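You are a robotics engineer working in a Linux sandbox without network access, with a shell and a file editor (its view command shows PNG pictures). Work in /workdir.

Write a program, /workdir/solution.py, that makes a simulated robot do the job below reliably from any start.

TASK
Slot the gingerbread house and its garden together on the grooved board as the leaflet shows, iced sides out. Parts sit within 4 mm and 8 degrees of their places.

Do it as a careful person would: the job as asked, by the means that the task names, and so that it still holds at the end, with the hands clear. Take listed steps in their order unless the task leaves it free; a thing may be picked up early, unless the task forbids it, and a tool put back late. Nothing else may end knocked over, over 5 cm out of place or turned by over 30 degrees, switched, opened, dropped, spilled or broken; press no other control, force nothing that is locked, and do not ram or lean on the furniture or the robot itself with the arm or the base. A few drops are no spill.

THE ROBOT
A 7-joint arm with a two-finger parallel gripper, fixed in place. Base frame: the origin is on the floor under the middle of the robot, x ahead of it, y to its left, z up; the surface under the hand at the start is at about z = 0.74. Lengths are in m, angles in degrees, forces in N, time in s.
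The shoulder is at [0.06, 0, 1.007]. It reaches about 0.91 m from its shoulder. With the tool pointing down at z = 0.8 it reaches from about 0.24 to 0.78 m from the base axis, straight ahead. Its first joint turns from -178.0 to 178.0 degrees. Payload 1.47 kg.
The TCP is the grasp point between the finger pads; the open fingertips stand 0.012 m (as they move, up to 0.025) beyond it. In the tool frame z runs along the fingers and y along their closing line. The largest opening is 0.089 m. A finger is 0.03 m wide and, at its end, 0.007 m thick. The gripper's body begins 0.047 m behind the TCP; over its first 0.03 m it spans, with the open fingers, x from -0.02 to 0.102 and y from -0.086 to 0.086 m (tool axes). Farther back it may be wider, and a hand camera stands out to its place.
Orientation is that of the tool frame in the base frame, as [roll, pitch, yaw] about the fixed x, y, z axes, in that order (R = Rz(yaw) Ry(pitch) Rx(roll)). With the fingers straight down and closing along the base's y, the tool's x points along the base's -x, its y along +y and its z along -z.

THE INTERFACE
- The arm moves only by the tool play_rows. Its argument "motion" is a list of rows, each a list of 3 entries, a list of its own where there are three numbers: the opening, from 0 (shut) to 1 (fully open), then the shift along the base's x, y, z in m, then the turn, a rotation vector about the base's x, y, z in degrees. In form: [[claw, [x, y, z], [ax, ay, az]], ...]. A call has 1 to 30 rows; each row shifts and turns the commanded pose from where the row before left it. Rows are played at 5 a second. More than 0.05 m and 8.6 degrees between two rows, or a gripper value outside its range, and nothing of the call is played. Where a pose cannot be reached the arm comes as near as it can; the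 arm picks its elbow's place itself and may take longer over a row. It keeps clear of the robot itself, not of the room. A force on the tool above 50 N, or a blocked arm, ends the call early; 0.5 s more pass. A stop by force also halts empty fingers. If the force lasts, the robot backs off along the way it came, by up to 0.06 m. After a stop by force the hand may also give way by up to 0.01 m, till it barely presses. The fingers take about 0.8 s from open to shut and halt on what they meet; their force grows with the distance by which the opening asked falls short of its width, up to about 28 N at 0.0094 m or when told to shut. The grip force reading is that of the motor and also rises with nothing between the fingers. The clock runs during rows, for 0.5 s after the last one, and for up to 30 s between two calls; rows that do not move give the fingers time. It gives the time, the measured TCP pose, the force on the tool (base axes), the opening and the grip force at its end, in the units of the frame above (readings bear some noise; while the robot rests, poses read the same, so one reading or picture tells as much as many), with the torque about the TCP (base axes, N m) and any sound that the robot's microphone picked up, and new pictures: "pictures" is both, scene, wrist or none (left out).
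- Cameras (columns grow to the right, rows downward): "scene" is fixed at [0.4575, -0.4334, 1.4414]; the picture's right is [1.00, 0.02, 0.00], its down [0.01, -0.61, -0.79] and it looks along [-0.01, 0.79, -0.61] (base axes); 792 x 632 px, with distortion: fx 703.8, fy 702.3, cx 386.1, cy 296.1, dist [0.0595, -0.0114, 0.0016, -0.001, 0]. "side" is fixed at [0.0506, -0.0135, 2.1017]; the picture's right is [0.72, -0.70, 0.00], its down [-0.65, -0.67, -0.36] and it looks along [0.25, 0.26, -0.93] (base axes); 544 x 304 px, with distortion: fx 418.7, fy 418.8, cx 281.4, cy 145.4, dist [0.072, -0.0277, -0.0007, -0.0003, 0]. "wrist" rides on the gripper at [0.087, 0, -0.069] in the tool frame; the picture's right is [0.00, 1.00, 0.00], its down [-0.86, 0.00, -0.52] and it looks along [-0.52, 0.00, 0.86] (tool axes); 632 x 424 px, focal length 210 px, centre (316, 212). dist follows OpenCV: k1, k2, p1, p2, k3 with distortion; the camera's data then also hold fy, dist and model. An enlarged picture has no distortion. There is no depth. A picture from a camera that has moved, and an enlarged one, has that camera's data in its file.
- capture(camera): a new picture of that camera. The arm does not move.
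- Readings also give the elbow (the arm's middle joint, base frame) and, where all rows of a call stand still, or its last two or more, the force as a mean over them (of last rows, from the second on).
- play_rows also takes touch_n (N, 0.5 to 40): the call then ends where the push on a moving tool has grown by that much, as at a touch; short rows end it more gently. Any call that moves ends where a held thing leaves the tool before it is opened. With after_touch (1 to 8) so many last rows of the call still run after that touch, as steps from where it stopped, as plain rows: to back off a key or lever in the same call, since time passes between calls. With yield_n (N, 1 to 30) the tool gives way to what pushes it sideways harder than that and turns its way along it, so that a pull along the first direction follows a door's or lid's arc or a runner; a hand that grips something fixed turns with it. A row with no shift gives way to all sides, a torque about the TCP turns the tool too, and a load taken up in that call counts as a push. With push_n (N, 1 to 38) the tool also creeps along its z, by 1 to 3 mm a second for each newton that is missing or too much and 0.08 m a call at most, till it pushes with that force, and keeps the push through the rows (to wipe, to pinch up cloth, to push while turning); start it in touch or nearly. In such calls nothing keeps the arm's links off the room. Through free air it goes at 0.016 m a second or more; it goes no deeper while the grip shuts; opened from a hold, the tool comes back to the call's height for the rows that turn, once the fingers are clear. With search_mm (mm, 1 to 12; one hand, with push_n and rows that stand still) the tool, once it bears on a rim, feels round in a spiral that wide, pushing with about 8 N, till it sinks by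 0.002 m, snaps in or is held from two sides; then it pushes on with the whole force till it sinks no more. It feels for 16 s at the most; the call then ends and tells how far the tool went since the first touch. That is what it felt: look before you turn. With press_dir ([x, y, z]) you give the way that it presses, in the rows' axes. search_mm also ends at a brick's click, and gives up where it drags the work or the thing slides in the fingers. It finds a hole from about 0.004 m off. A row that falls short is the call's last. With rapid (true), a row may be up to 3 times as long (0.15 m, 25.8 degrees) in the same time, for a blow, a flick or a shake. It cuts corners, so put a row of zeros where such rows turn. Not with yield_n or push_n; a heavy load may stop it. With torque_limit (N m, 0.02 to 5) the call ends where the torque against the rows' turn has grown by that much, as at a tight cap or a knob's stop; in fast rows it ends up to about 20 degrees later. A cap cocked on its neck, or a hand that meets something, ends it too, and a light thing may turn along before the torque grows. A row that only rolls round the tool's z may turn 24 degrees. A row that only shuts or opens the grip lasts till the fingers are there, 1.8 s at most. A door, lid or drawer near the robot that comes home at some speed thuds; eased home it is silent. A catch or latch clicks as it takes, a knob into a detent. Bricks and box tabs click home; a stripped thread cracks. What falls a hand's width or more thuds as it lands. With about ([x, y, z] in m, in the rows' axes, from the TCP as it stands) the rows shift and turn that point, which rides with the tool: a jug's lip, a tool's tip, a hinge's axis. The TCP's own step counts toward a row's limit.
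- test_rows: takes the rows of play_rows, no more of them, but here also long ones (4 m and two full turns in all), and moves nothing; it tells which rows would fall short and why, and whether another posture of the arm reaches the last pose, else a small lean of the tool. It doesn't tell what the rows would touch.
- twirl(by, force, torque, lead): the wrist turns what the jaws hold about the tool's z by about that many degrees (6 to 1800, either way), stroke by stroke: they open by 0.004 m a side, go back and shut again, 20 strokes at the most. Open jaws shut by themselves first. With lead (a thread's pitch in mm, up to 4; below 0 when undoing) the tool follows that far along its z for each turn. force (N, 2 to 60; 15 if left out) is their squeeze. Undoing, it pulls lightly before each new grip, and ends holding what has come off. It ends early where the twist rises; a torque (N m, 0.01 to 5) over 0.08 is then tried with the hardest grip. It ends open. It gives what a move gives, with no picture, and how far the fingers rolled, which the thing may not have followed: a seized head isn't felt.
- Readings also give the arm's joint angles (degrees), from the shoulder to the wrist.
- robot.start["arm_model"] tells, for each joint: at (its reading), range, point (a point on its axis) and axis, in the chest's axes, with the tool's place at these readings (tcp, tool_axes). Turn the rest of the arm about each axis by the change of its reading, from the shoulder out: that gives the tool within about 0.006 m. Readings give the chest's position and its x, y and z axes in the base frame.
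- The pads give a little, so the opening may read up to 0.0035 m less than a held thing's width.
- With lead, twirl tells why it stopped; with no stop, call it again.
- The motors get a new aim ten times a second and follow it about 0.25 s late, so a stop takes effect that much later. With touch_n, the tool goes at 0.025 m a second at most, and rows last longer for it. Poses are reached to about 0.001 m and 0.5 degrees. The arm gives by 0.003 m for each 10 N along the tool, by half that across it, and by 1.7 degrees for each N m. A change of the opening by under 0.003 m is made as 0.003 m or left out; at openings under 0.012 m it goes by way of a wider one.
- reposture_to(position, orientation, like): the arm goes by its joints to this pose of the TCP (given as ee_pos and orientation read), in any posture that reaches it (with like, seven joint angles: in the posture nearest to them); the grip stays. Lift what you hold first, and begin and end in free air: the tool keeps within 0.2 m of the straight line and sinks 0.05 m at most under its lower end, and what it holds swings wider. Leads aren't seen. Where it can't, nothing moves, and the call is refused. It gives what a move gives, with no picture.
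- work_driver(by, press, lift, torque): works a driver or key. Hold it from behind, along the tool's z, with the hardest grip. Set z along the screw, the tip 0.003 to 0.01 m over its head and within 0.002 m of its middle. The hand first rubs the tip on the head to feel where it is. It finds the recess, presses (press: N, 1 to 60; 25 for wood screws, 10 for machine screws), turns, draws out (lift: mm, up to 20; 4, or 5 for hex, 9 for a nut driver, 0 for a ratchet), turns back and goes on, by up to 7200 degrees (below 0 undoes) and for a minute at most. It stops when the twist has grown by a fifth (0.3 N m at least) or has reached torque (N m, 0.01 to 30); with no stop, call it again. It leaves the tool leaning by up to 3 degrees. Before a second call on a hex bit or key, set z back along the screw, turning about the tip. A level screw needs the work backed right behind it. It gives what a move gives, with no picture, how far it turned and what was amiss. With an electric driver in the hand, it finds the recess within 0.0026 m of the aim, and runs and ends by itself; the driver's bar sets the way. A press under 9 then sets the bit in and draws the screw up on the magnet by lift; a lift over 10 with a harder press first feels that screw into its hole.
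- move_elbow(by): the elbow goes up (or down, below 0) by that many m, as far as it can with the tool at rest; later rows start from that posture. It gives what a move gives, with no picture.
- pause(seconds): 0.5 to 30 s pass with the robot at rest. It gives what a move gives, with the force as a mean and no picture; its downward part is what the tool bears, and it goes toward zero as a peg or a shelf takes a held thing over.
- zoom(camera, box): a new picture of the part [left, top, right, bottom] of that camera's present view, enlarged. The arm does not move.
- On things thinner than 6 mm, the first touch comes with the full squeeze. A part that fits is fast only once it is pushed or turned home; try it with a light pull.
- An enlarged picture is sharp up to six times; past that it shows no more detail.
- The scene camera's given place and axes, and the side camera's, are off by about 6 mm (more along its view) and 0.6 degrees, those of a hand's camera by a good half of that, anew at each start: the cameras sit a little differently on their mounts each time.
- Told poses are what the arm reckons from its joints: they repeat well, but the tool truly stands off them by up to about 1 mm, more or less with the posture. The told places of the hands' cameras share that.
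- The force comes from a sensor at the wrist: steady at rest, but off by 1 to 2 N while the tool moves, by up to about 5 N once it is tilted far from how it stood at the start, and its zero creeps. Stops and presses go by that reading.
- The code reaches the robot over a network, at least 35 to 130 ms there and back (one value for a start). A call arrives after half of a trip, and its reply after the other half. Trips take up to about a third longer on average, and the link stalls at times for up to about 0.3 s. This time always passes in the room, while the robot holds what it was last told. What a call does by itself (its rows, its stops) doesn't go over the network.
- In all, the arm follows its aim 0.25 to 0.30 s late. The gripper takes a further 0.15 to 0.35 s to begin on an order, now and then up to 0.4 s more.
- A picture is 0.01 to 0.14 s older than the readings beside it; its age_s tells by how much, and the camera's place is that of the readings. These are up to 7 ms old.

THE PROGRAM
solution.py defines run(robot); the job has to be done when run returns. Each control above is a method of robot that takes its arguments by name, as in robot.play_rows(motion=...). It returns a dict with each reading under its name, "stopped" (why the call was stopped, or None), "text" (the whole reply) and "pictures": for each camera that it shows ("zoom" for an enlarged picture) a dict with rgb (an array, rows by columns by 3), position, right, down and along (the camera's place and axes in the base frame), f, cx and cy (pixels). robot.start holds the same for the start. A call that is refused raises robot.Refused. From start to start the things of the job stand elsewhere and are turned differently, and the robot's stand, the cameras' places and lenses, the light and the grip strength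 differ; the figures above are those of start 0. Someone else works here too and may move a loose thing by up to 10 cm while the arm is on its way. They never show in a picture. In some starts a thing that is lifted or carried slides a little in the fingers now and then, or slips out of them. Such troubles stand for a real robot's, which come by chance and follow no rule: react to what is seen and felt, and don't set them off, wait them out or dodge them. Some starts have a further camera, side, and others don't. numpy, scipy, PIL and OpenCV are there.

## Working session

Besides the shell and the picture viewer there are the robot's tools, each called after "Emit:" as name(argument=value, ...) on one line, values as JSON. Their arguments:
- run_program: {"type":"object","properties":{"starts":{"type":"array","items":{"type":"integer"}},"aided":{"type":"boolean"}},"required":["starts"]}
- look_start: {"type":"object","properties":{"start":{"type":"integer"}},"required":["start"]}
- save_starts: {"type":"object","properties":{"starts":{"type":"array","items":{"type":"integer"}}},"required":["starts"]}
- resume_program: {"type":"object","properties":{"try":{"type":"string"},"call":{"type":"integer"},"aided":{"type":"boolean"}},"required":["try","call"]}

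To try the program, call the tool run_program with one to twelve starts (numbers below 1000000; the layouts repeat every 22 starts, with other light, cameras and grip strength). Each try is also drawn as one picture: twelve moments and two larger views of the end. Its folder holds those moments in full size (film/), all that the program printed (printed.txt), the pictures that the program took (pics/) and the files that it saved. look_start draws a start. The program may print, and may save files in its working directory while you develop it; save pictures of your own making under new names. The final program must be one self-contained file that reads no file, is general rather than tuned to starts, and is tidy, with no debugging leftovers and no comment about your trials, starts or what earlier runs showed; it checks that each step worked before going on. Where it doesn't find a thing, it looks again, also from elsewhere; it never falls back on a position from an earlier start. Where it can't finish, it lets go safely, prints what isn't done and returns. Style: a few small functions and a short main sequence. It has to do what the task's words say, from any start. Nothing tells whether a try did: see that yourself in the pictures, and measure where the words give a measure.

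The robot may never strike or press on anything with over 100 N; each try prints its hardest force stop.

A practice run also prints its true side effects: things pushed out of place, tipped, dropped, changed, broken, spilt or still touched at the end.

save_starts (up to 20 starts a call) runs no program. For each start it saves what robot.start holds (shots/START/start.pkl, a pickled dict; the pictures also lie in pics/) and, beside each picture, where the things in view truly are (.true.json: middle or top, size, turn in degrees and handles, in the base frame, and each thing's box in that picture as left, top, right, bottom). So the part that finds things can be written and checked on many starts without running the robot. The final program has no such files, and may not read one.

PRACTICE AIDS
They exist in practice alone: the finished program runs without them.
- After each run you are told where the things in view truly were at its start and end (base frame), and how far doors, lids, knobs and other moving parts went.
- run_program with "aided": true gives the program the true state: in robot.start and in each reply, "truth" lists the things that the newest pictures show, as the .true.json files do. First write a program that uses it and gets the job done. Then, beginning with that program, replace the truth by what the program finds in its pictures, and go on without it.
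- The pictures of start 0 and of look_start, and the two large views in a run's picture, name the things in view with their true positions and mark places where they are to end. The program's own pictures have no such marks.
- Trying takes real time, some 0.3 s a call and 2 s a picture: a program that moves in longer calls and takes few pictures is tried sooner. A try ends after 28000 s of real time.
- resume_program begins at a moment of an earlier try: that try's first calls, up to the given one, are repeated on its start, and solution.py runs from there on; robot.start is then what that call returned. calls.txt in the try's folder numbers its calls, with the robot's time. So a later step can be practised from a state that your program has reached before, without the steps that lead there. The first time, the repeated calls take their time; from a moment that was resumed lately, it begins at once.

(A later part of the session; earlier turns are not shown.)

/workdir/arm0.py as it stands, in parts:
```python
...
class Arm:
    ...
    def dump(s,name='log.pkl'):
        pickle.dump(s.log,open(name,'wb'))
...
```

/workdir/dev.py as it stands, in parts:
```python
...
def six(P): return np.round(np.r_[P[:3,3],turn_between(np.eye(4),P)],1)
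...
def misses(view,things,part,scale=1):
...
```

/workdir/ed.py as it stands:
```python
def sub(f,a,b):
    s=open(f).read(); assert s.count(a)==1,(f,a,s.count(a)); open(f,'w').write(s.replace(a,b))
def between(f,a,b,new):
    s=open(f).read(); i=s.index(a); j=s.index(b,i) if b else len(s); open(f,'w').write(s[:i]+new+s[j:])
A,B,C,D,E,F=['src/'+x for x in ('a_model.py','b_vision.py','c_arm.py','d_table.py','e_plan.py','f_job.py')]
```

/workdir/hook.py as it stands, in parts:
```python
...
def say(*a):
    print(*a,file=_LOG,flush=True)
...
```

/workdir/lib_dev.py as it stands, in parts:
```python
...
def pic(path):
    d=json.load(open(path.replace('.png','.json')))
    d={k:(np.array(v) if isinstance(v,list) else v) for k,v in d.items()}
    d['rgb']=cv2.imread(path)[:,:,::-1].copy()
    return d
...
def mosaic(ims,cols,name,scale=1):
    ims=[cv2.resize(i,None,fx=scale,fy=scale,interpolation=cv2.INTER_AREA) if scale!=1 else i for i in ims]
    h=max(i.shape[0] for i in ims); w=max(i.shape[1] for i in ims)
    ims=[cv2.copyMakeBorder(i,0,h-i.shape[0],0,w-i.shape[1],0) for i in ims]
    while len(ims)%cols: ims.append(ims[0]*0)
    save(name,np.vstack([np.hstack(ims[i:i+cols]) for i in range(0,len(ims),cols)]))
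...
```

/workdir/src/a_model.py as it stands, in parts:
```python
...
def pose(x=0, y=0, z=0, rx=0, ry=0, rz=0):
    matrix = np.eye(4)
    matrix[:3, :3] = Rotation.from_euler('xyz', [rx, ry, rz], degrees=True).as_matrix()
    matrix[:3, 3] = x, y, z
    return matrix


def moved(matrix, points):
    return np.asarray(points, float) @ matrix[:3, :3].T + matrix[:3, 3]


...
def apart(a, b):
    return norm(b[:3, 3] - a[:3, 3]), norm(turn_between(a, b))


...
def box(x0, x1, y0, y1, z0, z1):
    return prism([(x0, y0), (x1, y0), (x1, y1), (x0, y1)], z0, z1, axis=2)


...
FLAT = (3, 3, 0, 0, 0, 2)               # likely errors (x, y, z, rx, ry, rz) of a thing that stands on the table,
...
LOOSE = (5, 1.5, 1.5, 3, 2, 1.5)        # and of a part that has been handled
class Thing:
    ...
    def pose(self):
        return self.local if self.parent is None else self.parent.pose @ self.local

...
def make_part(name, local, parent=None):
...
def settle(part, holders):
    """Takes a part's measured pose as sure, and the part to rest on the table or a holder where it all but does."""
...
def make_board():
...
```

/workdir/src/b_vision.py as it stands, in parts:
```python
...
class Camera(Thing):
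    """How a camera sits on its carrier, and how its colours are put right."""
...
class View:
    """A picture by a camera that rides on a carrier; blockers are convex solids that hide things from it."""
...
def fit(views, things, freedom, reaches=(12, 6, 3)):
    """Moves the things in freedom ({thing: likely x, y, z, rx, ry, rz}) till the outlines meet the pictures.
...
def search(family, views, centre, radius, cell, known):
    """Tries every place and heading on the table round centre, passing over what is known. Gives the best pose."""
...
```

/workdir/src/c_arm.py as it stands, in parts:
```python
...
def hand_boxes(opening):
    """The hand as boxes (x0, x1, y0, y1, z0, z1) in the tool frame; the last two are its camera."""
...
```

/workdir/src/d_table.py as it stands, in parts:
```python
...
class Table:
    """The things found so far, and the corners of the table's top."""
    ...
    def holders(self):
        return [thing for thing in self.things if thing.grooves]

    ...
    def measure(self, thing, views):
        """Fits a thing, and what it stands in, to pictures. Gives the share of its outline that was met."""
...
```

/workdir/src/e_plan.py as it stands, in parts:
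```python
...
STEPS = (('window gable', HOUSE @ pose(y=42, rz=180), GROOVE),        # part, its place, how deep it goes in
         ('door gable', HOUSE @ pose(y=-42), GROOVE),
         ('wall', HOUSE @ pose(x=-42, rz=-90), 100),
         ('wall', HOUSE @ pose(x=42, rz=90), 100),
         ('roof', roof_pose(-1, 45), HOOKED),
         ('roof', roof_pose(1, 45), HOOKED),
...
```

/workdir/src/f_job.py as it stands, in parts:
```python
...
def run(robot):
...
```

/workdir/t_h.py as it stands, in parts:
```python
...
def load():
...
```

```bash
cd /workdir; cat lib_dev.py | head -60; cat runs/061_start64/pics/483_zoom.json; echo; ls runs/061_start64/pics | grep png | tr '\n' ' '; ls -la runs/062_start64; sed -n 585,645p final_059.py; cat hook.py hook_more.py
```

```text
import pickle, json, numpy as np, cv2
def load(s):
    return pickle.load(open(f'/workdir/shots/{s}/start.pkl','rb'))
def truth(s):
    out={}
    import glob
    L=[]
    for f in glob.glob(f'/workdir/shots/{s}/pics/*.true.json'):
        for t in json.load(open(f))['things']:
            key=(t['name'],tuple(t['centre']))
            out[key]=t
    return list(out.values())
def pic(path):
    d=json.load(open(path.replace('.png','.json')))
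    d={k:(np.array(v) if isinstance(v,list) else v) for k,v in d.items()}
    d['rgb']=cv2.imread(path)[:,:,::-1].copy()
    return d
def proj(c,P):
    P=np.asarray(P,float)
    Q=P-c['position']
    x=Q@c['right'];y=Q@c['down'];z=Q@c['along']
    x=x/z;y=y/z
    if 'dist' in c:
        k1,k2,p1,p2,k3=c['dist']
        r2=x*x+y*y
        f=1+k1*r2+k2*r2*r2+k3*r2**3
        x,y=x*f+2*p1*x*y+p2*(r2+2*x*x), y*f+p1*(r2+2*y*y)+2*p2*x*y
    return np.stack([c['f']*x+c['cx'],c.get('fy',c['f'])*y+c['cy']],-1)
def save(name,im):
    cv2.imwrite('/workdir/pics/'+name+'.png',im[:,:,::-1] if im.ndim==3 else im)
def mosaic(ims,cols,name,scale=1):
    ims=[cv2.resize(i,None,fx=scale,fy=scale,interpolation=cv2.INTER_AREA) if scale!=1 else i for i in ims]
    h=max(i.shape[0] for i in ims); w=max(i.shape[1] for i in ims)
    ims=[cv2.copyMakeBorder(i,0,h-i.shape[0],0,w-i.shape[1],0) for i in ims]
    while len(ims)%cols: ims.append(ims[0]*0)
    save(name,np.vstack([np.hstack(ims[i:i+cols]) for i in range(0,len(ims),cols)]))
def rectify(c,O,ex,ey,xr,yr,ppm,grid=10,flipy=True):
    """xr,yr in mm; ppm px per mm"""
    xs=np.arange(xr[0],xr[1],1/ppm); ys=np.arange(yr[1],yr[0],-1/ppm)
    X,Y=np.meshgrid(xs,ys)
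    P=np.array(O)+X[...,None]*1e-3*np.array(ex)+Y[...,None]*1e-3*np.array(ey)
    q=proj(c,P).astype(np.float32)
    im=cv2.remap(c['rgb'],q[...,0],q[...,1],cv2.INTER_CUBIC)
    if grid:
        ov=im.copy()
        for x in range(int(np.ceil(xr[0]/grid))*grid,int(xr[1]),grid):
            u=int(round((x-xr[0])*ppm)); cv2.line(ov,(u,0),(u,im.shape[0]),(255,255,0),1)
        for y in range(int(np.ceil(yr[0]/grid))*grid,int(yr[1]),grid):
            v=int(round((yr[1]-y)*ppm)); cv2.line(ov,(0,v),(im.shape[1],v),(255,255,0),1)
        im=cv2.addWeighted(im,0.75,ov,0.25,0)
        for x in range(int(np.ceil(xr[0]/grid))*grid,int(xr[1]),grid):
            u=int(round((x-xr[0])*ppm)); cv2.putText(im,str(x),(u+1,10),0,0.33,(255,255,0))
        for y in range(int(np.ceil(yr[0]/grid))*grid,int(yr[1]),grid):
            v=int(round((yr[1]-y)*ppm)); cv2.putText(im,str(y),(0,v-1),0,0.33,(255,255,0))
    return im
{"position": [0.4283, 0.1776, 1.0926], "right": [0.432, -0.9019, -0.0013], "down": [-0.8154, -0.3911, 0.4267], "along": [-0.3853, -0.1833, -0.9044], "f": 679.5, "cx": 65.2, "cy": 534.0, "age_s": 0.08}
000_scene.png 000_side.png 000_wrist.png 004_wrist.png 007_wrist.png 009_wrist.png 010_scene.png 014_wrist.png 017_wrist.png 019_wrist.png 022_wrist.png 026_wrist.png 034_wrist.png 042_zoom.png 044_zoom.png 047_zoom.png 049_zoom.png 053_wrist.png 059_wrist.png 094_zoom.png 096_zoom.png 099_zoom.png 101_zoom.png 105_wrist.png 114_wrist.png 116_wrist.png 119_wrist.png 121_wrist.png 124_zoom.png 126_zoom.png 128_zoom.png 130_zoom.png 140_wrist.png 142_wrist.png 144_wrist.png 146_wrist.png 149_zoom.png 151_zoom.png 153_zoom.png 155_zoom.png 159_wrist.png 167_wrist.png 175_zoom.png 177_zoom.png 179_zoom.png 181_zoom.png 184_wrist.png 191_wrist.png 198_zoom.png 200_zoom.png 202_zoom.png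 204_zoom.png 207_wrist.png 213_wrist.png 222_zoom.png 224_zoom.png 226_zoom.png 228_zoom.png 231_wrist.png 237_wrist.png 246_zoom.png 248_zoom.png 250_zoom.png 252_zoom.png 255_wrist.png 261_wrist.png 269_zoom.png 271_zoom.png 274_zoom.png 276_zoom.png 282_zoom.png 284_zoom.png 286_zoom.png 288_zoom.png 292_wrist.png 297_wrist.png 306_zoom.png 308_zoom.png 310_zoom.png 312_zoom.png 316_wrist.png 322_wrist.png 329_zoom.png 331_zoom.png 333_zoom.png 335_zoom.png 338_wrist.png 344_wrist.png 373_zoom.png 375_zoom.png 377_zoom.png 379_zoom.png 382_wrist.png 388_wrist.png 395_zoom.png 397_zoom.png 399_zoom.png 401_zoom.png 404_wrist.png 411_wrist.png 417_zoom.png 419_zoom.png 421_zoom.png 423_zoom.png 427_wrist.png 433_wrist.png 439_zoom.png 441_zoom.png 443_zoom.png 445_zoom.png 449_wrist.png 454_wrist.png 483_zoom.png 485_zoom.png 487_zoom.png 489_zoom.png 491_wrist.png 493_wrist.png 495_wrist.png 497_wrist.png 499_zoom.png 501_zoom.png 503_zoom.png 505_zoom.png total 1464
drwxr-xr-x   4 agent agent    4096 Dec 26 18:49 .
drwxr-xr-x 166 agent agent    4096 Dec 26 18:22 ..
-rw-r--r--   1 agent agent    9501 Jan  1  1970 calls.txt
drwxr-xr-x   2 agent agent    4096 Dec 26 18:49 film
-rw-r--r--   1 agent agent 1459402 Jan  1  1970 film.png
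drwxr-xr-x   2 agent agent    4096 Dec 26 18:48 pics
-rw-r--r--   1 agent agent    2070 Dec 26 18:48 printed.txt
-rw-r--r--   1 agent agent     106 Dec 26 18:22 solution.py


def iced_behind(part, views, others):
    """How much the views speak for the icing being on a part's +y face; below zero, they speak for its -y face."""
    votes = [(side * (min(iced, 0.1) - 0.045) * weight, weight)
             for side, (iced,), weight in icing(part, views, others, [(22, 60)])]
    evidence, weight = np.sum([(0, 0.03)] + votes, 0)
    return 20 * evidence / weight


def gable_name(part, views, others):
    """Which gable the icing shows this to be; None if it cannot be seen."""
    votes = [((window - ring) * weight, weight) for side, (window, ring), weight
             in icing(part, views, others, [(66, 78), (86, 98)]) if side < 0 and weight > 0.04]
    evidence, weight = np.sum([(0, 0.03)] + votes, 0)
    return None if abs(evidence) < 0.04 * weight else 'window gable' if evidence > 0 else 'door gable'

# ---------------------------------------------------------------- the arm

SHOULDER = np.array([60, 0, 1007])
STRETCH = 632                           # the most that is asked of the arm, from shoulder to wrist
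OPEN, TIP = 89, 24.5                    # the jaws' largest opening; shut fingertips beyond the TCP
HOVER = 55                              # how far over a grip the hand looks at a part
DOWN, UP = pose(rx=180), np.array([0, 0, 1])


class Trouble(Exception):
    """The job cannot go on."""


class Mishap(Exception):
    """A move went wrong, and may be tried again."""


def tip_at(opening):
    """How far the fingertips stand beyond the TCP; they swing on an arc."""
    return math.sqrt(52 ** 2 - (opening / 2 - 10) ** 2) - 27


def hand_boxes(opening):
    """The hand as boxes (x0, x1, y0, y1, z0, z1) in the tool frame; the last two are its camera."""
    half, tip, link = opening / 2, tip_at(opening), 55 + 0.35 * opening
    finger = [(-16, 16, half, half + 7, tip - 40, tip), (-8, 8, half + 7, half + 14, -14, tip - 10),
              (-14, 14, half, half + 17, -47, -14)]
    return np.array(finger + [(x0, x1, -y1, -y0, z0, z1) for x0, x1, y0, y1, z0, z1 in finger] + [
        (-7, 7, -link, link, -65, -38), (-27, 27, -53, 53, -70, -48), (-38, 38, -53, 53, -150, -70),
        (-58, -35, -20, 20, -120, -82), (-45, 45, -45, 45, -300, -150),
        (37, 90, -7, 7, -135, -90), (76, 110, -13, 13, -100, -66)])


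def posture(tools):
    """How far the arm is stretched, and how far its last joint is rolled, at these poses."""
    x, y, z = np.einsum('...i,...ij->j...', tools[..., :3, 3] - 247 * tools[..., :3, 2] - SHOULDER, tools[..., :3, :3])
    return np.hypot(z, np.hypot(x, y) - 76), np.degrees(np.arctan2(y, x))


def hang(tool, opening):
    """How far the hand's lowest point lies under the TCP."""
    boxes = hand_boxes(opening)
    return -np.minimum(boxes[:, ::2] * tool[2, :3], boxes[:, 1::2] * tool[2, :3]).sum(1).min()



# ==== dev hook
import pickle as _pickle
_LOG=open('dev.log','w'); _LOOKS=[]; _T={}; _CALLS=[]
def say(*a):
    print(*a,file=_LOG,flush=True)
def _r(v,n=1): return '['+' '.join('%.*f'%(n,x) for x in np.ravel(v))+']'
def _six(P): return _r(np.r_[P[:3,3],turn_between(np.eye(4),P)])
class _Proxy:
    def __init__(s,r): s.r=r; s.start=r.start; s.Refused=r.Refused; s.n=0; s.truth=r.start.get('truth') or []
    def __getattr__(s,name):
        f=getattr(s.r,name)
        def g(**k):
            rep=f(**k); s.n+=1; s.last=rep
            _CALLS.append((s.n,name,k,{a:b for a,b in rep.items() if a not in('pictures','truth')}))
            if rep.get('truth') and rep.get('pictures'): s.truth=rep['truth']
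            if name=='play_rows':
                t=rep['text']
                odd=[l for l in t.splitlines() if any(w in l for w in ('sound','fell short','left','heard'))]
                if odd or (rep['stopped'] and 'as much as was asked' not in rep['stopped']): say('   !',s.n,str(rep['stopped'])[:90],[o[:60] for o in odd if 'stopped' not in o],'t',rep['time_s'])
            for cam,p in (rep.get('pictures') or {}).items():
                t=_T.get('table')
                if t:
                    al=t.things+[t.arm.hand]
                    _LOOKS.append(dict(n=s.n,cam=k.get('camera'),key=cam,meta={a:b for a,b in p.items() if a!='rgb'},hand=t.arm.hand.pose,width=t.arm.width,stage=_T.get('stage'),part=t.things.index(_T['part']) if _T.get('part') in t.things else None,
                        cams={a:b.local for a,b in t.arm.cameras.items()},things=[(x.name,al.index(x.parent) if x.parent in al else None,x.local) for x in t.things],slack=[x.slack for x in t.things],room=(t.corners,t.walls),truth=rep.get('truth')))
            return rep
        return g
def _mid(part):
    c=np.vstack([s.reshape(-1,3) for g in part.solids.values() for s in g]); return (c.min(0)+c.max(0))/2
def _true(part,P=None):
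    P=part.pose if P is None else P
    m=moved(P,_mid(part)); c=[t for t in _T['robot'].truth if t['name'].endswith(part.name)]
    if not c: return 'no truth'
    t=min(c,key=lambda t:norm(np.array(t['centre'])*1e3-m))
    y=math.degrees(math.atan2(P[1,0],P[0,0]))
    return 'true-est %s yaw %.0f tilt %s'%(_r(P[:3,:3].T@(np.array(t['centre'])*1e3-m)),(t['yaw']-y+180)%360-180,t['tilt'])
def _wrap(name,before=None,after=None,owner=None):
    f=getattr(owner,name) if owner else globals()[name]
    def g(*a,**k):
        if before: before(*a,**k)
        r=f(*a,**k)
        if after: after(r,*a,**k)
        return r
    setattr(owner,name,g) if owner else globals().__setitem__(name,g)
def _stage(n):
    def b(*a,**k): _T['stage']=n
    return b
def _n(): return _T['robot'].n
def _tilt(T): return round(math.degrees(math.acos(-T[2,2].clip(-1,1))))
_wrap('survey',lambda t:_T.__setitem__('table',t),lambda r,t:say('survey n=%d board'%_n(),_six(t.board.pose)),Table)
_wrap('recognise',None,lambda r,t,root,*a: say('  recognise',root.name,r,_r(root.pose[:3,3])) if not r or _T.get('stage') else None,Table)
def _build_b(t,job,away=None):
    part,place,_=job
    _T['stage']='take'
    if _T.get('part') is not part: _T['part']=part; _T['k']=[s[1] is place for s in STEPS].index(True); say('== %s n=%d'%(part.name,_n()))
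def _placed_a(r,t,job,away=None):
    part,place,_=job
    if r: say('  in place' if away is None else '  CLEARED',in_place(t,job),_six(inv(t.board.pose@place@pose(*part.middle))@part.pose@pose(*part.middle)))
_wrap('shift_part',_build_b,_placed_a)
_wrap('plan_drag',None,lambda r,t,part: say('  drag tilt',_tilt(r[0]),_r((r[1]-part.pose)[:3,3],0)) if r else say('  no drag'))
_wrap('review',lambda t,parts,v:(say('  review n=%d'%_n(),len(parts)),_T.__setitem__('stage','review')),None,Table)
_wrap('plan',None,lambda r,t,part,*a: say('  no plan') if r is None else say('  plan %s%d > %s %d depth %d'%('E' if r[0].edgewise else 'F',_tilt(r[1]),r[2].parent and r[2].parent.name,_tilt(pose_of(r[2])@r[0].tool),r[2].depth)))
_wrap('take',_stage('take'),lambda r,arm,part,grip,*a: say('  held n=%d w %.1f/%.1f'%(_n(),arm.width,grip.width)))
_wrap('reach_for',None,lambda r,arm,grip,start,up: say('  reach n=%d'%_n(),r,_r((inv(start)@arm.hand.pose)[:3,3])) if grip.edgewise or not r else None)
def _measure_a(r,t,thing,*a): say('  measure n=%d'%_n(),thing.name,'%.2f'%r,_true(thing) if not thing.grooves else _true(_T['part']))
_wrap('measure',None,_measure_a,Table)
_wrap('locate',lambda *a:_T.__setitem__('stage','locate'),None,Table)
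_wrap('identify',None,lambda r,t,part,pl,g: say('  identify n=%d'%_n(),part.name,r,'%.2f'%_T['share'],_r(pl,0),_r(part.pose[:3,3],0),'normal',_r(part.pose[:3,1],2),_true(part)),Table)
_wrap('iced_behind',None,lambda r,*a: say('  iced %.3f'%r))
_wrap('reposture',lambda a:say('  REPOSTURE',_r(a.joints,0)),lambda r,a:say('  >',_r(a.joints,0)),Arm)
_wrap('explain',None,lambda r,*a:_T.__setitem__('share',r[0]),Table)
_wrap('carry',_stage('carry'))
def _seat_b(arm,part,grip,spot): _T['stage']='seat'; _T['home']=pose_of(spot)
_wrap('seat',_seat_b,lambda *a:_T.__setitem__('stage','placed'))
def _glide_a(r,arm,*a,**k):
    if k.get('touch_n') and _T.get('stage')=='seat':
        say('  touch' if not r else '  no touch','n=%d'%_n(),_six(inv(_T['home'])@_T['part'].pose))
_wrap('glide',None,_glide_a,Arm)
_wrap('press',None,lambda r,arm,*a,**k: say('  pressed',_six(inv(_T['home'])@_T['part'].pose)) if _T['stage']=='seat' else None,Arm)
_travel=Arm.travel
def _travel_drop(arm,goal,height,pivot=(0,0,TIP)):
    if _T.get('stage')=='carry' and _DROPS.get(_T['k']):
        f=_DROPS.pop(_T['k']); way=arm.route(arm.aim,goal,height,pivot)
        way=[p for a,b in zip([arm.aim]+way,way) for p in line(a,b,45)]; i=max(1,int(f*len(way)))
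        arm.through(way[:i],settle=0); w=arm.opening; arm.load=None; arm.opening=arm.width+10
        arm.through(way[i:i+4],settle=0); arm.set_jaws(w); say('  LET FALL at',_r(arm.hand.pose[:3,3],0))
        raise Mishap('let fall')
    return _travel(arm,goal,height,pivot)
Arm.travel=_travel_drop
_run=run
def run(robot):
    _T['robot']=p=_Proxy(robot)
    global _DROPS
    if isinstance(_DROPS,tuple):
        g=np.random.default_rng(int(abs(sum(robot.start['ee_pos']))*1e5+_DROPS[0]*1000)); _DROPS={k:round(g.uniform(.15,.9),2) for k in range(*_DROPS[1:]) if g.random()<_DROPS[0]}; say('drops',_DROPS)
    try: _run(p)
    finally:
        _pickle.dump(dict(looks=_LOOKS,calls=_CALLS,start={k:v for k,v in robot.start.items() if k!='pictures'}),open('looks.pkl','wb'))
_SKEW={}
_entries=entries
def entries(table,part,place,depth):
    return _entries(table,part,place,depth) if _T.get('k') not in _SKEW else [s._replace(local=shifted(s.local,place[:3,0]*_SKEW[_T['k']])) for s in _entries(table,part,place,depth)]
def _off(t,job): return _r(moved(inv(t.board.pose@job.place)@job.part.pose,job.part.middle)-job.part.middle)
_wrap('nudge',lambda t,j:_T.__setitem__('off',_off(t,j)),lambda r,t,j: say('  NUDGED n=%d'%_n(),_T['off'],'>',_off(t,j)) if r else None)
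```

```bash
cd /workdir && cat > off64.py <<'EOF'
from dev import *
import lib_dev
def told(p): return np.vstack([np.stack([p[k] for k in ('right','down','along','position')],1)*(1,1,1,1000),(0,0,0,1)])
def ortho(M):
    M=M.copy(); M[:3,:3]=Rotation.from_matrix(M[:3,:3]).as_matrix(); return M
def setup(run,bx,by,byaw):
    d=f'runs/{run}/pics/'
    p0=lib_dev.pic(d+'000_wrist.png')
    mount=np.eye(4); mount[:3,0]=(0,1,0); mount[:3,1]=(-.857,0,-.515); mount[:3,2]=(-.515,0,.857); mount[:3,3]=(87,0,-69)
    cam=Camera(p0,ortho(told(p0))@inv(mount)); cam.local=ortho(mount)
    def view(name):
        p=lib_dev.pic(d+name); hand=ortho(told(p))@inv(ortho(mount))
        return View(p,cam,hand,[moved(hand,box(*l)) for l in hand_boxes(30)][:-2])
    board=make_board(); board.local=pose(bx,by,750,rz=byaw)
    names=sorted(n.split('/')[-1] for n in glob.glob(d+'*_wrist.png'))[1:8]
    print(fit([view(n) for n in names],[board],{board:(8,8,.7,.2,.2,4),cam:(4,4,5,.5,.5,.5)},(12,6,3,3))[board],six(board.pose))
    return board,view
if __name__=='__main__':
    board,view=setup('061_start64',452,187,-53)
    parts=[make_part(n,pl,board) for n,pl,_ in STEPS]; things=[board]+parts; dog=parts[-1]; home=STEPS[-1][1]
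    t=Table(None); t.board=board; t.things=things
    for group in ((483,485,487,489),(499,501,503,505)):
        V=[view(f'{n}_zoom.png') for n in group]
        b=board.local
        dog.local=home; dog.slack=LOOSE; print('measure',t.measure(dog,V),six(inv(home)@dog.local), moved(inv(home)@dog.local,dog.middle)-dog.middle)
        ims=[misses(v,things,dog) for v in V]
        for g in (pose(),pose(3,0,3.5,ry=-7),pose(-3,0,3.5,ry=7)):
            dog.local=home@g; board.local=b
            s=fit(V,things,{dog:LOOSE,board:FLAT},(6,3,3))[dog]
            print(' guess',six(g),'%.2f'%s,six(inv(home)@dog.local),np.round(moved(inv(home)@dog.local,dog.middle)-dog.middle,1))
        for sl in ((5,1.5,1.5,3,2,1.5),(5,1.5,3,3,5,1.5)):
          for reaches in ((3,3),(6,3,3),(12,6,3)):
            dog.local=home; board.local=b
            s=fit(V,things,{dog:sl,board:FLAT},reaches)[dog]
            print(' slack',sl,reaches,'%.2f'%s,six(inv(home)@dog.local),np.round(moved(inv(home)@dog.local,dog.middle)-dog.middle,1))
        board.local=b
        if group[0]==483: mosaic(ims,2,'v')
EOF
time python3 off64.py
```

```text
0.7890204520990313 [451.8 189.  750.8   0.    0.  -52.8]
measure 0.8108108108108109 [ 0.5 -0.2  1.8  1.  -3.4  0.3] [-1.29177825 -0.69771471  1.73518529]
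 guess [0. 0. 0. 0. 0. 0.] 0.86 [ 0.9 -0.4  2.   0.7 -4.1  0.2] [-1.2 -0.8  1.9]
 guess [ 3.   0.   3.5  0.  -7.   0. ] 0.88 [ 2.7 -0.4  2.5  0.7 -6.6  0.2] [-0.8 -0.8  2.3]
 guess [-3.   0.   3.5  0.   7.   0. ] 0.76 [-4.1 -0.4  2.5  0.8  2.8 -0. ] [-2.7 -0.8  2.4]
 slack (5, 1.5, 1.5, 3, 2, 1.5) (3, 3) 0.81 [ 0.5 -0.2  1.8  1.  -3.4  0.3] [-1.3 -0.7  1.7]
 slack (5, 1.5, 1.5, 3, 2, 1.5) (6, 3, 3) 0.86 [ 0.9 -0.4  2.   0.7 -4.1  0.2] [-1.2 -0.8  1.9]
 slack (5, 1.5, 1.5, 3, 2, 1.5) (12, 6, 3) 0.86 [ 0.4 -0.2  1.8  0.9 -3.4  0.3] [-1.4 -0.7  1.7]
 slack (5, 1.5, 3, 3, 5, 1.5) (3, 3) 0.87 [ 1.6 -0.3  2.2  0.8 -5.   0.3] [-1.  -0.7  2. ]
 slack (5, 1.5, 3, 3, 5, 1.5) (6, 3, 3) 0.86 [ 1.9 -0.3  2.3  0.8 -5.5  0.3] [-1.  -0.7  2.1]
 slack (5, 1.5, 3, 3, 5, 1.5) (12, 6, 3) 0.87 [ 1.8 -0.3  2.2  0.8 -5.4  0.3] [-1.  -0.7  2.1]
measure 0.8961748633879781 [ 0.1 -0.5  2.1  0.6 -3.1  0. ] [-1.46655993 -0.80160947  2.06032808]
 guess [0. 0. 0. 0. 0. 0.] 0.91 [ 0.3 -0.5  2.1  0.5 -3.4 -0. ] [-1.4 -0.8  2.1]
 guess [ 3.   0.   3.5  0.  -7.   0. ] 0.91 [ 2.7 -0.5  2.7  0.5 -6.7  0.1] [-0.8 -0.8  2.5]
 guess [-3.   0.   3.5  0.   7.   0. ] 0.79 [-4.2 -0.6  2.6  0.5  2.7 -0.3] [-2.8 -0.9  2.6]
 slack (5, 1.5, 1.5, 3, 2, 1.5) (3, 3) 0.90 [ 0.1 -0.5  2.1  0.6 -3.1  0. ] [-1.5 -0.8  2.1]
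 slack (5, 1.5, 1.5, 3, 2, 1.5) (6, 3, 3) 0.91 [ 0.3 -0.5  2.1  0.5 -3.4 -0. ] [-1.4 -0.8  2.1]
 slack (5, 1.5, 1.5, 3, 2, 1.5) (12, 6, 3) 0.91 [ 0.2 -0.4  2.   0.7 -3.2  0. ] [-1.5 -0.8  2. ]
 slack (5, 1.5, 3, 3, 5, 1.5) (3, 3) 0.88 [ 1.5 -0.3  2.4  0.8 -4.9  0.1] [-1.1 -0.7  2.3]
 slack (5, 1.5, 3, 3, 5, 1.5) (6, 3, 3) 0.90 [ 1.5 -0.3  2.4  0.8 -5.   0.1] [-1.1 -0.7  2.3]
 slack (5, 1.5, 3, 3, 5, 1.5) (12, 6, 3) 0.90 [ 1.4 -0.3  2.4  0.8 -4.9  0.1] [-1.2 -0.7  2.3]
real	0m8.510s
user	0m16.235s
sys	0m0.108s
```

```bash
cd /workdir && grep -n LOOSE src/*.py; nproc; cat > off_all.py <<'EOF'
import os; os.environ['OMP_NUM_THREADS']='1'; os.environ['OPENBLAS_NUM_THREADS']='1'
from off64 import *
import json,multiprocessing as mp
cv2.setNumThreads(1)
SL=[(5,1.5,1.5,3,2,1.5),(5,1.5,3,3,5,1.5),(5,1.5,4,3,8,1.5)]
def centre(d,group):
    A=np.zeros((3,3)); b=np.zeros(3)
    for n in group:
        p=json.load(open(d+n.replace('.png','.json'))); T=told(p)
        r=T[:3,:3]@np.array([(316-p['cx'])/p['f'],(212-p['cy'])/p['f'],1]); r/=norm(r); M=np.eye(3)-np.outer(r,r); A+=M; b+=M@T[:3,3]
    return np.linalg.solve(A,b)
def one(run):
    d=f'runs/{run}/pics/'
    Z=sorted((n.split('/')[-1] for n in glob.glob(d+'*_zoom.png')),key=lambda n:int(n.split('_')[0]))
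    groups=[Z[i:i+4] for i in range(0,len(Z),4)]
    b0=make_board(); b0.local=pose(450,0,750)
    p0=lib_dev.pic(d+'000_wrist.png')
    board,view=setup(run,*BOARD[run.split('start')[1]])
    out=[]; b=board.local
    for g in groups:
        c=centre(d,g); parts=[make_part(n,pl,board) for n,pl,_ in STEPS]; board.local=b
        ds=[norm(moved(p.pose,p.middle)-c) for p in parts]; k=int(np.argmin(ds))
        if ds[k]>12: continue
        V=[view(n) for n in g]; t=Table(None); t.board=board; t.things=[board]+parts[:k+1]; p=parts[k]; home=STEPS[k][1]; res=[]
        for sl in SL:
            board.local=b; p.local=home; p.slack=sl; s=t.measure(p,V); settle(p,t.holders())
            E=inv(board.pose@home)@p.pose
            res.append((s,norm(moved(E,p.middle)-p.middle),apart(np.eye(4),E)[1],six(E)[4]))
        out.append((run,g[0],k,res))
    return out
BOARD={}
def board_of(run):
    d=f'runs/{run}/pics/'
    p0=lib_dev.pic(d+'000_wrist.png')
    mount=np.eye(4); mount[:3,0]=(0,1,0); mount[:3,1]=(-.857,0,-.515); mount[:3,2]=(-.515,0,.857); mount[:3,3]=(87,0,-69); mount=ortho(mount)
    cam=Camera(p0,ortho(told(p0))@inv(mount)); V=[]
    for n in sorted(n for n in glob.glob(d+'*_wrist.png'))[1:4]:
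        p=lib_dev.pic(n); hand=ortho(told(p))@inv(mount); V.append(View(p,cam,hand,[moved(hand,box(*l)) for l in hand_boxes(30)][:-2]))
    b=make_board(); b.local=search([b],V,(450,0),750,8,[]); fit(V,[b],{b:(8,8,0,0,0,6)},(14,7,4,3))
    return b.pose[0,3],b.pose[1,3],yaw(b.pose)
def job(run):
    BOARD[run.split('start')[1]]=board_of(run); return one(run)
if __name__=='__main__':
    runs=sorted(r.split('/')[-1] for k in ('059','060','061') for r in glob.glob(f'runs/{k}_*'))
    R=sum(mp.Pool(min(8,os.cpu_count())).map(job,runs,1),[])
    pickle.dump(R,open('off_all.pkl','wb'))
    for k in range(12):
        rows=[r for r in R if r[2]==k and r[3][0][0]>0.65 and not (k==11 and '64' in r[0])]
        if not rows: continue
        A=np.array([r[3] for r in rows])
        print('%-13s n=%2d'%(STEPS[k][0],len(rows)),' | '.join('mid %.1f/%.1f ang %.1f/%.1f ry sd %.1f max %.1f'%(A[:,j,1].mean(),A[:,j,1].max(),A[:,j,2].mean(),A[:,j,2].max(),A[:,j,3].std(),np.abs(A[:,j,3]).max()) for j in range(len(SL))))
    for r in R:
        if max(x[1] for x in r[3])>3 or max(x[2] for x in r[3])>3.3: print(r[0],r[1],STEPS[r[2]][0],np.round(r[3],1).tolist())
EOF
time python3 off_all.py
```

```text
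src/a_model.py:130:LOOSE = (5, 1.5, 1.5, 3, 2, 1.5)        # and of a part that has been handled
src/d_table.py:180:        part.slack = LOOSE
2
0.8232071713147411 [ 479.2 -245.6  750.7   -0.1   -0.2 -166.3]
0.849457058242843 [500.3 260.2 750.6  -0.1  -0.1 -17.4]
0.9217432052483598 [492.1 240.5 750.1  -0.    0.  -80.6]
0.8479048111743404 [ 478.4 -210.9  749.9   -0.     0.1  168. ]
0.8861082737487231 [ 486.6  337.7  751.     0.3   -0.2 -133.6]
0.8649725959143 [437.1 378.2 750.1   0.    0.  155.1]
0.7884822389666308 [451.8 189.  750.8   0.    0.  -52.8]
0.8719955282280604 [480.4 -96.8 750.2   0.    0.  163.2]
0.8259946949602122 [ 388.9  315.6  750.5    0.    -0.1 -143.3]
0.8867822318526544 [480.7 -46.5 750.6  -0.1  -0.  -60.2]
0.8719794344473007 [468.2 279.7 749.8  -0.    0.   72. ]
0.8696418085731062 [ 456.2 -102.5  750.5   -0.1    0.   166.6]
0.8991427130610187 [449.5 228.3 750.2   0.    0.  -41.3]
0.855927963981991 [451.2 417.8 750.7  -0.1  -0.1  48.2]
0.8135593220338984 [468.6 263.8 751.1   0.2  -0.1 -52.9]
0.8453038674033149 [518.4 249.2 750.4   0.   -0.  143.2]
0.8653340347185692 [516.3 129.4 750.2   0.1   0.1  51.4]
0.8787878787878788 [ 460.1 -228.2  750.1    0.1    0.2   76.2]
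0.862953995157385 [481.8 416.4 749.6   0.    0.  -53.1]
0.781294964028777 [504.1 338.6 750.2  -0.    0.1 -63.4]
0.799182422074604 [482.3 262.9 750.5  -0.1   0.1  45.6]
0.8339980059820539 [459.1 458.3 750.2  -0.1   0.   41.9]
window gable  n= 4 mid 1.8/5.8 ang 1.0/3.5 ry sd 1.5 max 3.4 | mid 1.8/5.8 ang 1.0/3.5 ry sd 1.5 max 3.5 | mid 1.8/5.8 ang 1.0/3.5 ry sd 1.5 max 3.5
door gable    n= 3 mid 0.7/1.2 ang 0.5/0.8 ry sd 0.2 max 0.4 | mid 0.8/1.5 ang 0.5/0.8 ry sd 0.0 max 0.2 | mid 0.9/1.8 ang 0.5/0.8 ry sd 0.1 max 0.4
wall          n=12 mid 1.0/1.8 ang 0.6/1.0 ry sd 0.2 max 0.5 | mid 1.0/1.8 ang 0.6/1.0 ry sd 0.2 max 0.5 | mid 1.0/1.8 ang 0.6/1.0 ry sd 0.2 max 0.5
wall          n=10 mid 1.1/1.6 ang 0.6/1.0 ry sd 0.2 max 0.5 | mid 1.1/1.6 ang 0.6/1.0 ry sd 0.2 max 0.5 | mid 1.2/1.6 ang 0.6/1.0 ry sd 0.2 max 0.5
roof          n= 4 mid 1.3/1.8 ang 0.6/1.0 ry sd 0.1 max 0.1 | mid 1.3/1.8 ang 0.6/1.0 ry sd 0.1 max 0.1 | mid 1.3/1.8 ang 0.6/1.0 ry sd 0.1 max 0.1
roof          n= 1 mid 0.5/0.5 ang 0.5/0.5 ry sd 0.0 max 0.0 | mid 0.5/0.5 ang 0.5/0.5 ry sd 0.0 max 0.0 | mid 0.5/0.5 ang 0.5/0.5 ry sd 0.0 max 0.0
chimney       n= 6 mid 0.7/1.1 ang 1.4/1.9 ry sd 0.7 max 1.2 | mid 0.7/1.1 ang 1.4/1.9 ry sd 0.7 max 1.2 | mid 0.7/1.1 ang 1.4/1.9 ry sd 0.7 max 1.2
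short tree    n=15 mid 0.6/1.6 ang 0.3/0.6 ry sd 0.2 max 0.5 | mid 0.6/1.6 ang 0.4/1.1 ry sd 0.3 max 1.0 | mid 0.6/1.6 ang 0.4/1.1 ry sd 0.3 max 1.1
tall tree     n=13 mid 1.3/2.5 ang 0.6/1.0 ry sd 0.3 max 0.7 | mid 1.3/2.7 ang 0.6/1.2 ry sd 0.3 max 0.9 | mid 1.3/2.6 ang 0.6/1.3 ry sd 0.3 max 1.0
fence         n=16 mid 0.9/1.4 ang 0.8/1.6 ry sd 0.2 max 0.3 | mid 0.9/1.5 ang 0.8/1.6 ry sd 0.2 max 0.4 | mid 0.9/1.5 ang 0.8/1.6 ry sd 0.2 max 0.4
fence         n=17 mid 0.8/1.6 ang 0.6/1.2 ry sd 0.3 max 0.8 | mid 0.9/1.6 ang 0.7/1.5 ry sd 0.5 max 1.5 | mid 0.9/1.6 ang 0.7/1.7 ry sd 0.6 max 1.7
dog           n=18 mid 1.3/2.1 ang 0.9/2.4 ry sd 0.5 max 1.9 | mid 1.3/2.1 ang 1.2/3.2 ry sd 0.7 max 2.7 | mid 1.3/2.1 ang 1.2/3.2 ry sd 0.8 max 2.8
061_start64 483_zoom.png dog [[0.8, 2.3, 3.5, -3.4], [0.9, 2.7, 5.0, -4.9], [0.9, 2.8, 5.2, -5.1]]
061_start64 499_zoom.png dog [[0.9, 2.3, 3.1, -3.1], [0.9, 2.7, 5.0, -4.9], [0.9, 2.8, 5.2, -5.1]]
061_start93 069_zoom.png window gable [[0.9, 5.8, 3.5, -3.4], [0.9, 5.8, 3.5, -3.5], [0.9, 5.8, 3.5, -3.5]]
real	2m3.222s
user	3m55.330s
sys	0m1.377s
```

```bash
cd /workdir && cp -r src src_059 && python3 - <<'EOF'
from ed import *
sub(A,"LOOSE = (5, 1.5, 1.5, 3, 2, 1.5)        # and","LOOSE = (5, 1.5, 3, 3, 6, 1.5)          # and")
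EOF
cat > hook_skew.py <<'EOF'

STEPS=tuple(STEPS[i] for i in (7,9,10,11))
_seat2=seat
def seat(arm,part,grip,spot):
    if not hasattr(part,'skewed'):
        g=np.random.default_rng(int(abs(spot.parent.pose[:2,3].sum())*10)+_T['k']); part.skewed=g.choice((-1,1))*g.uniform(2.5,5.5); say('  SKEW %.1f'%part.skewed)
        spot=spot._replace(local=spot.local@pose(part.skewed))
    return _seat2(arm,part,grip,spot)
EOF
cat src/*.py hook.py hook_more.py hook_skew.py > solution.py; echo "_DROPS=dict()" >> solution.py
```

```text
(no output)
```

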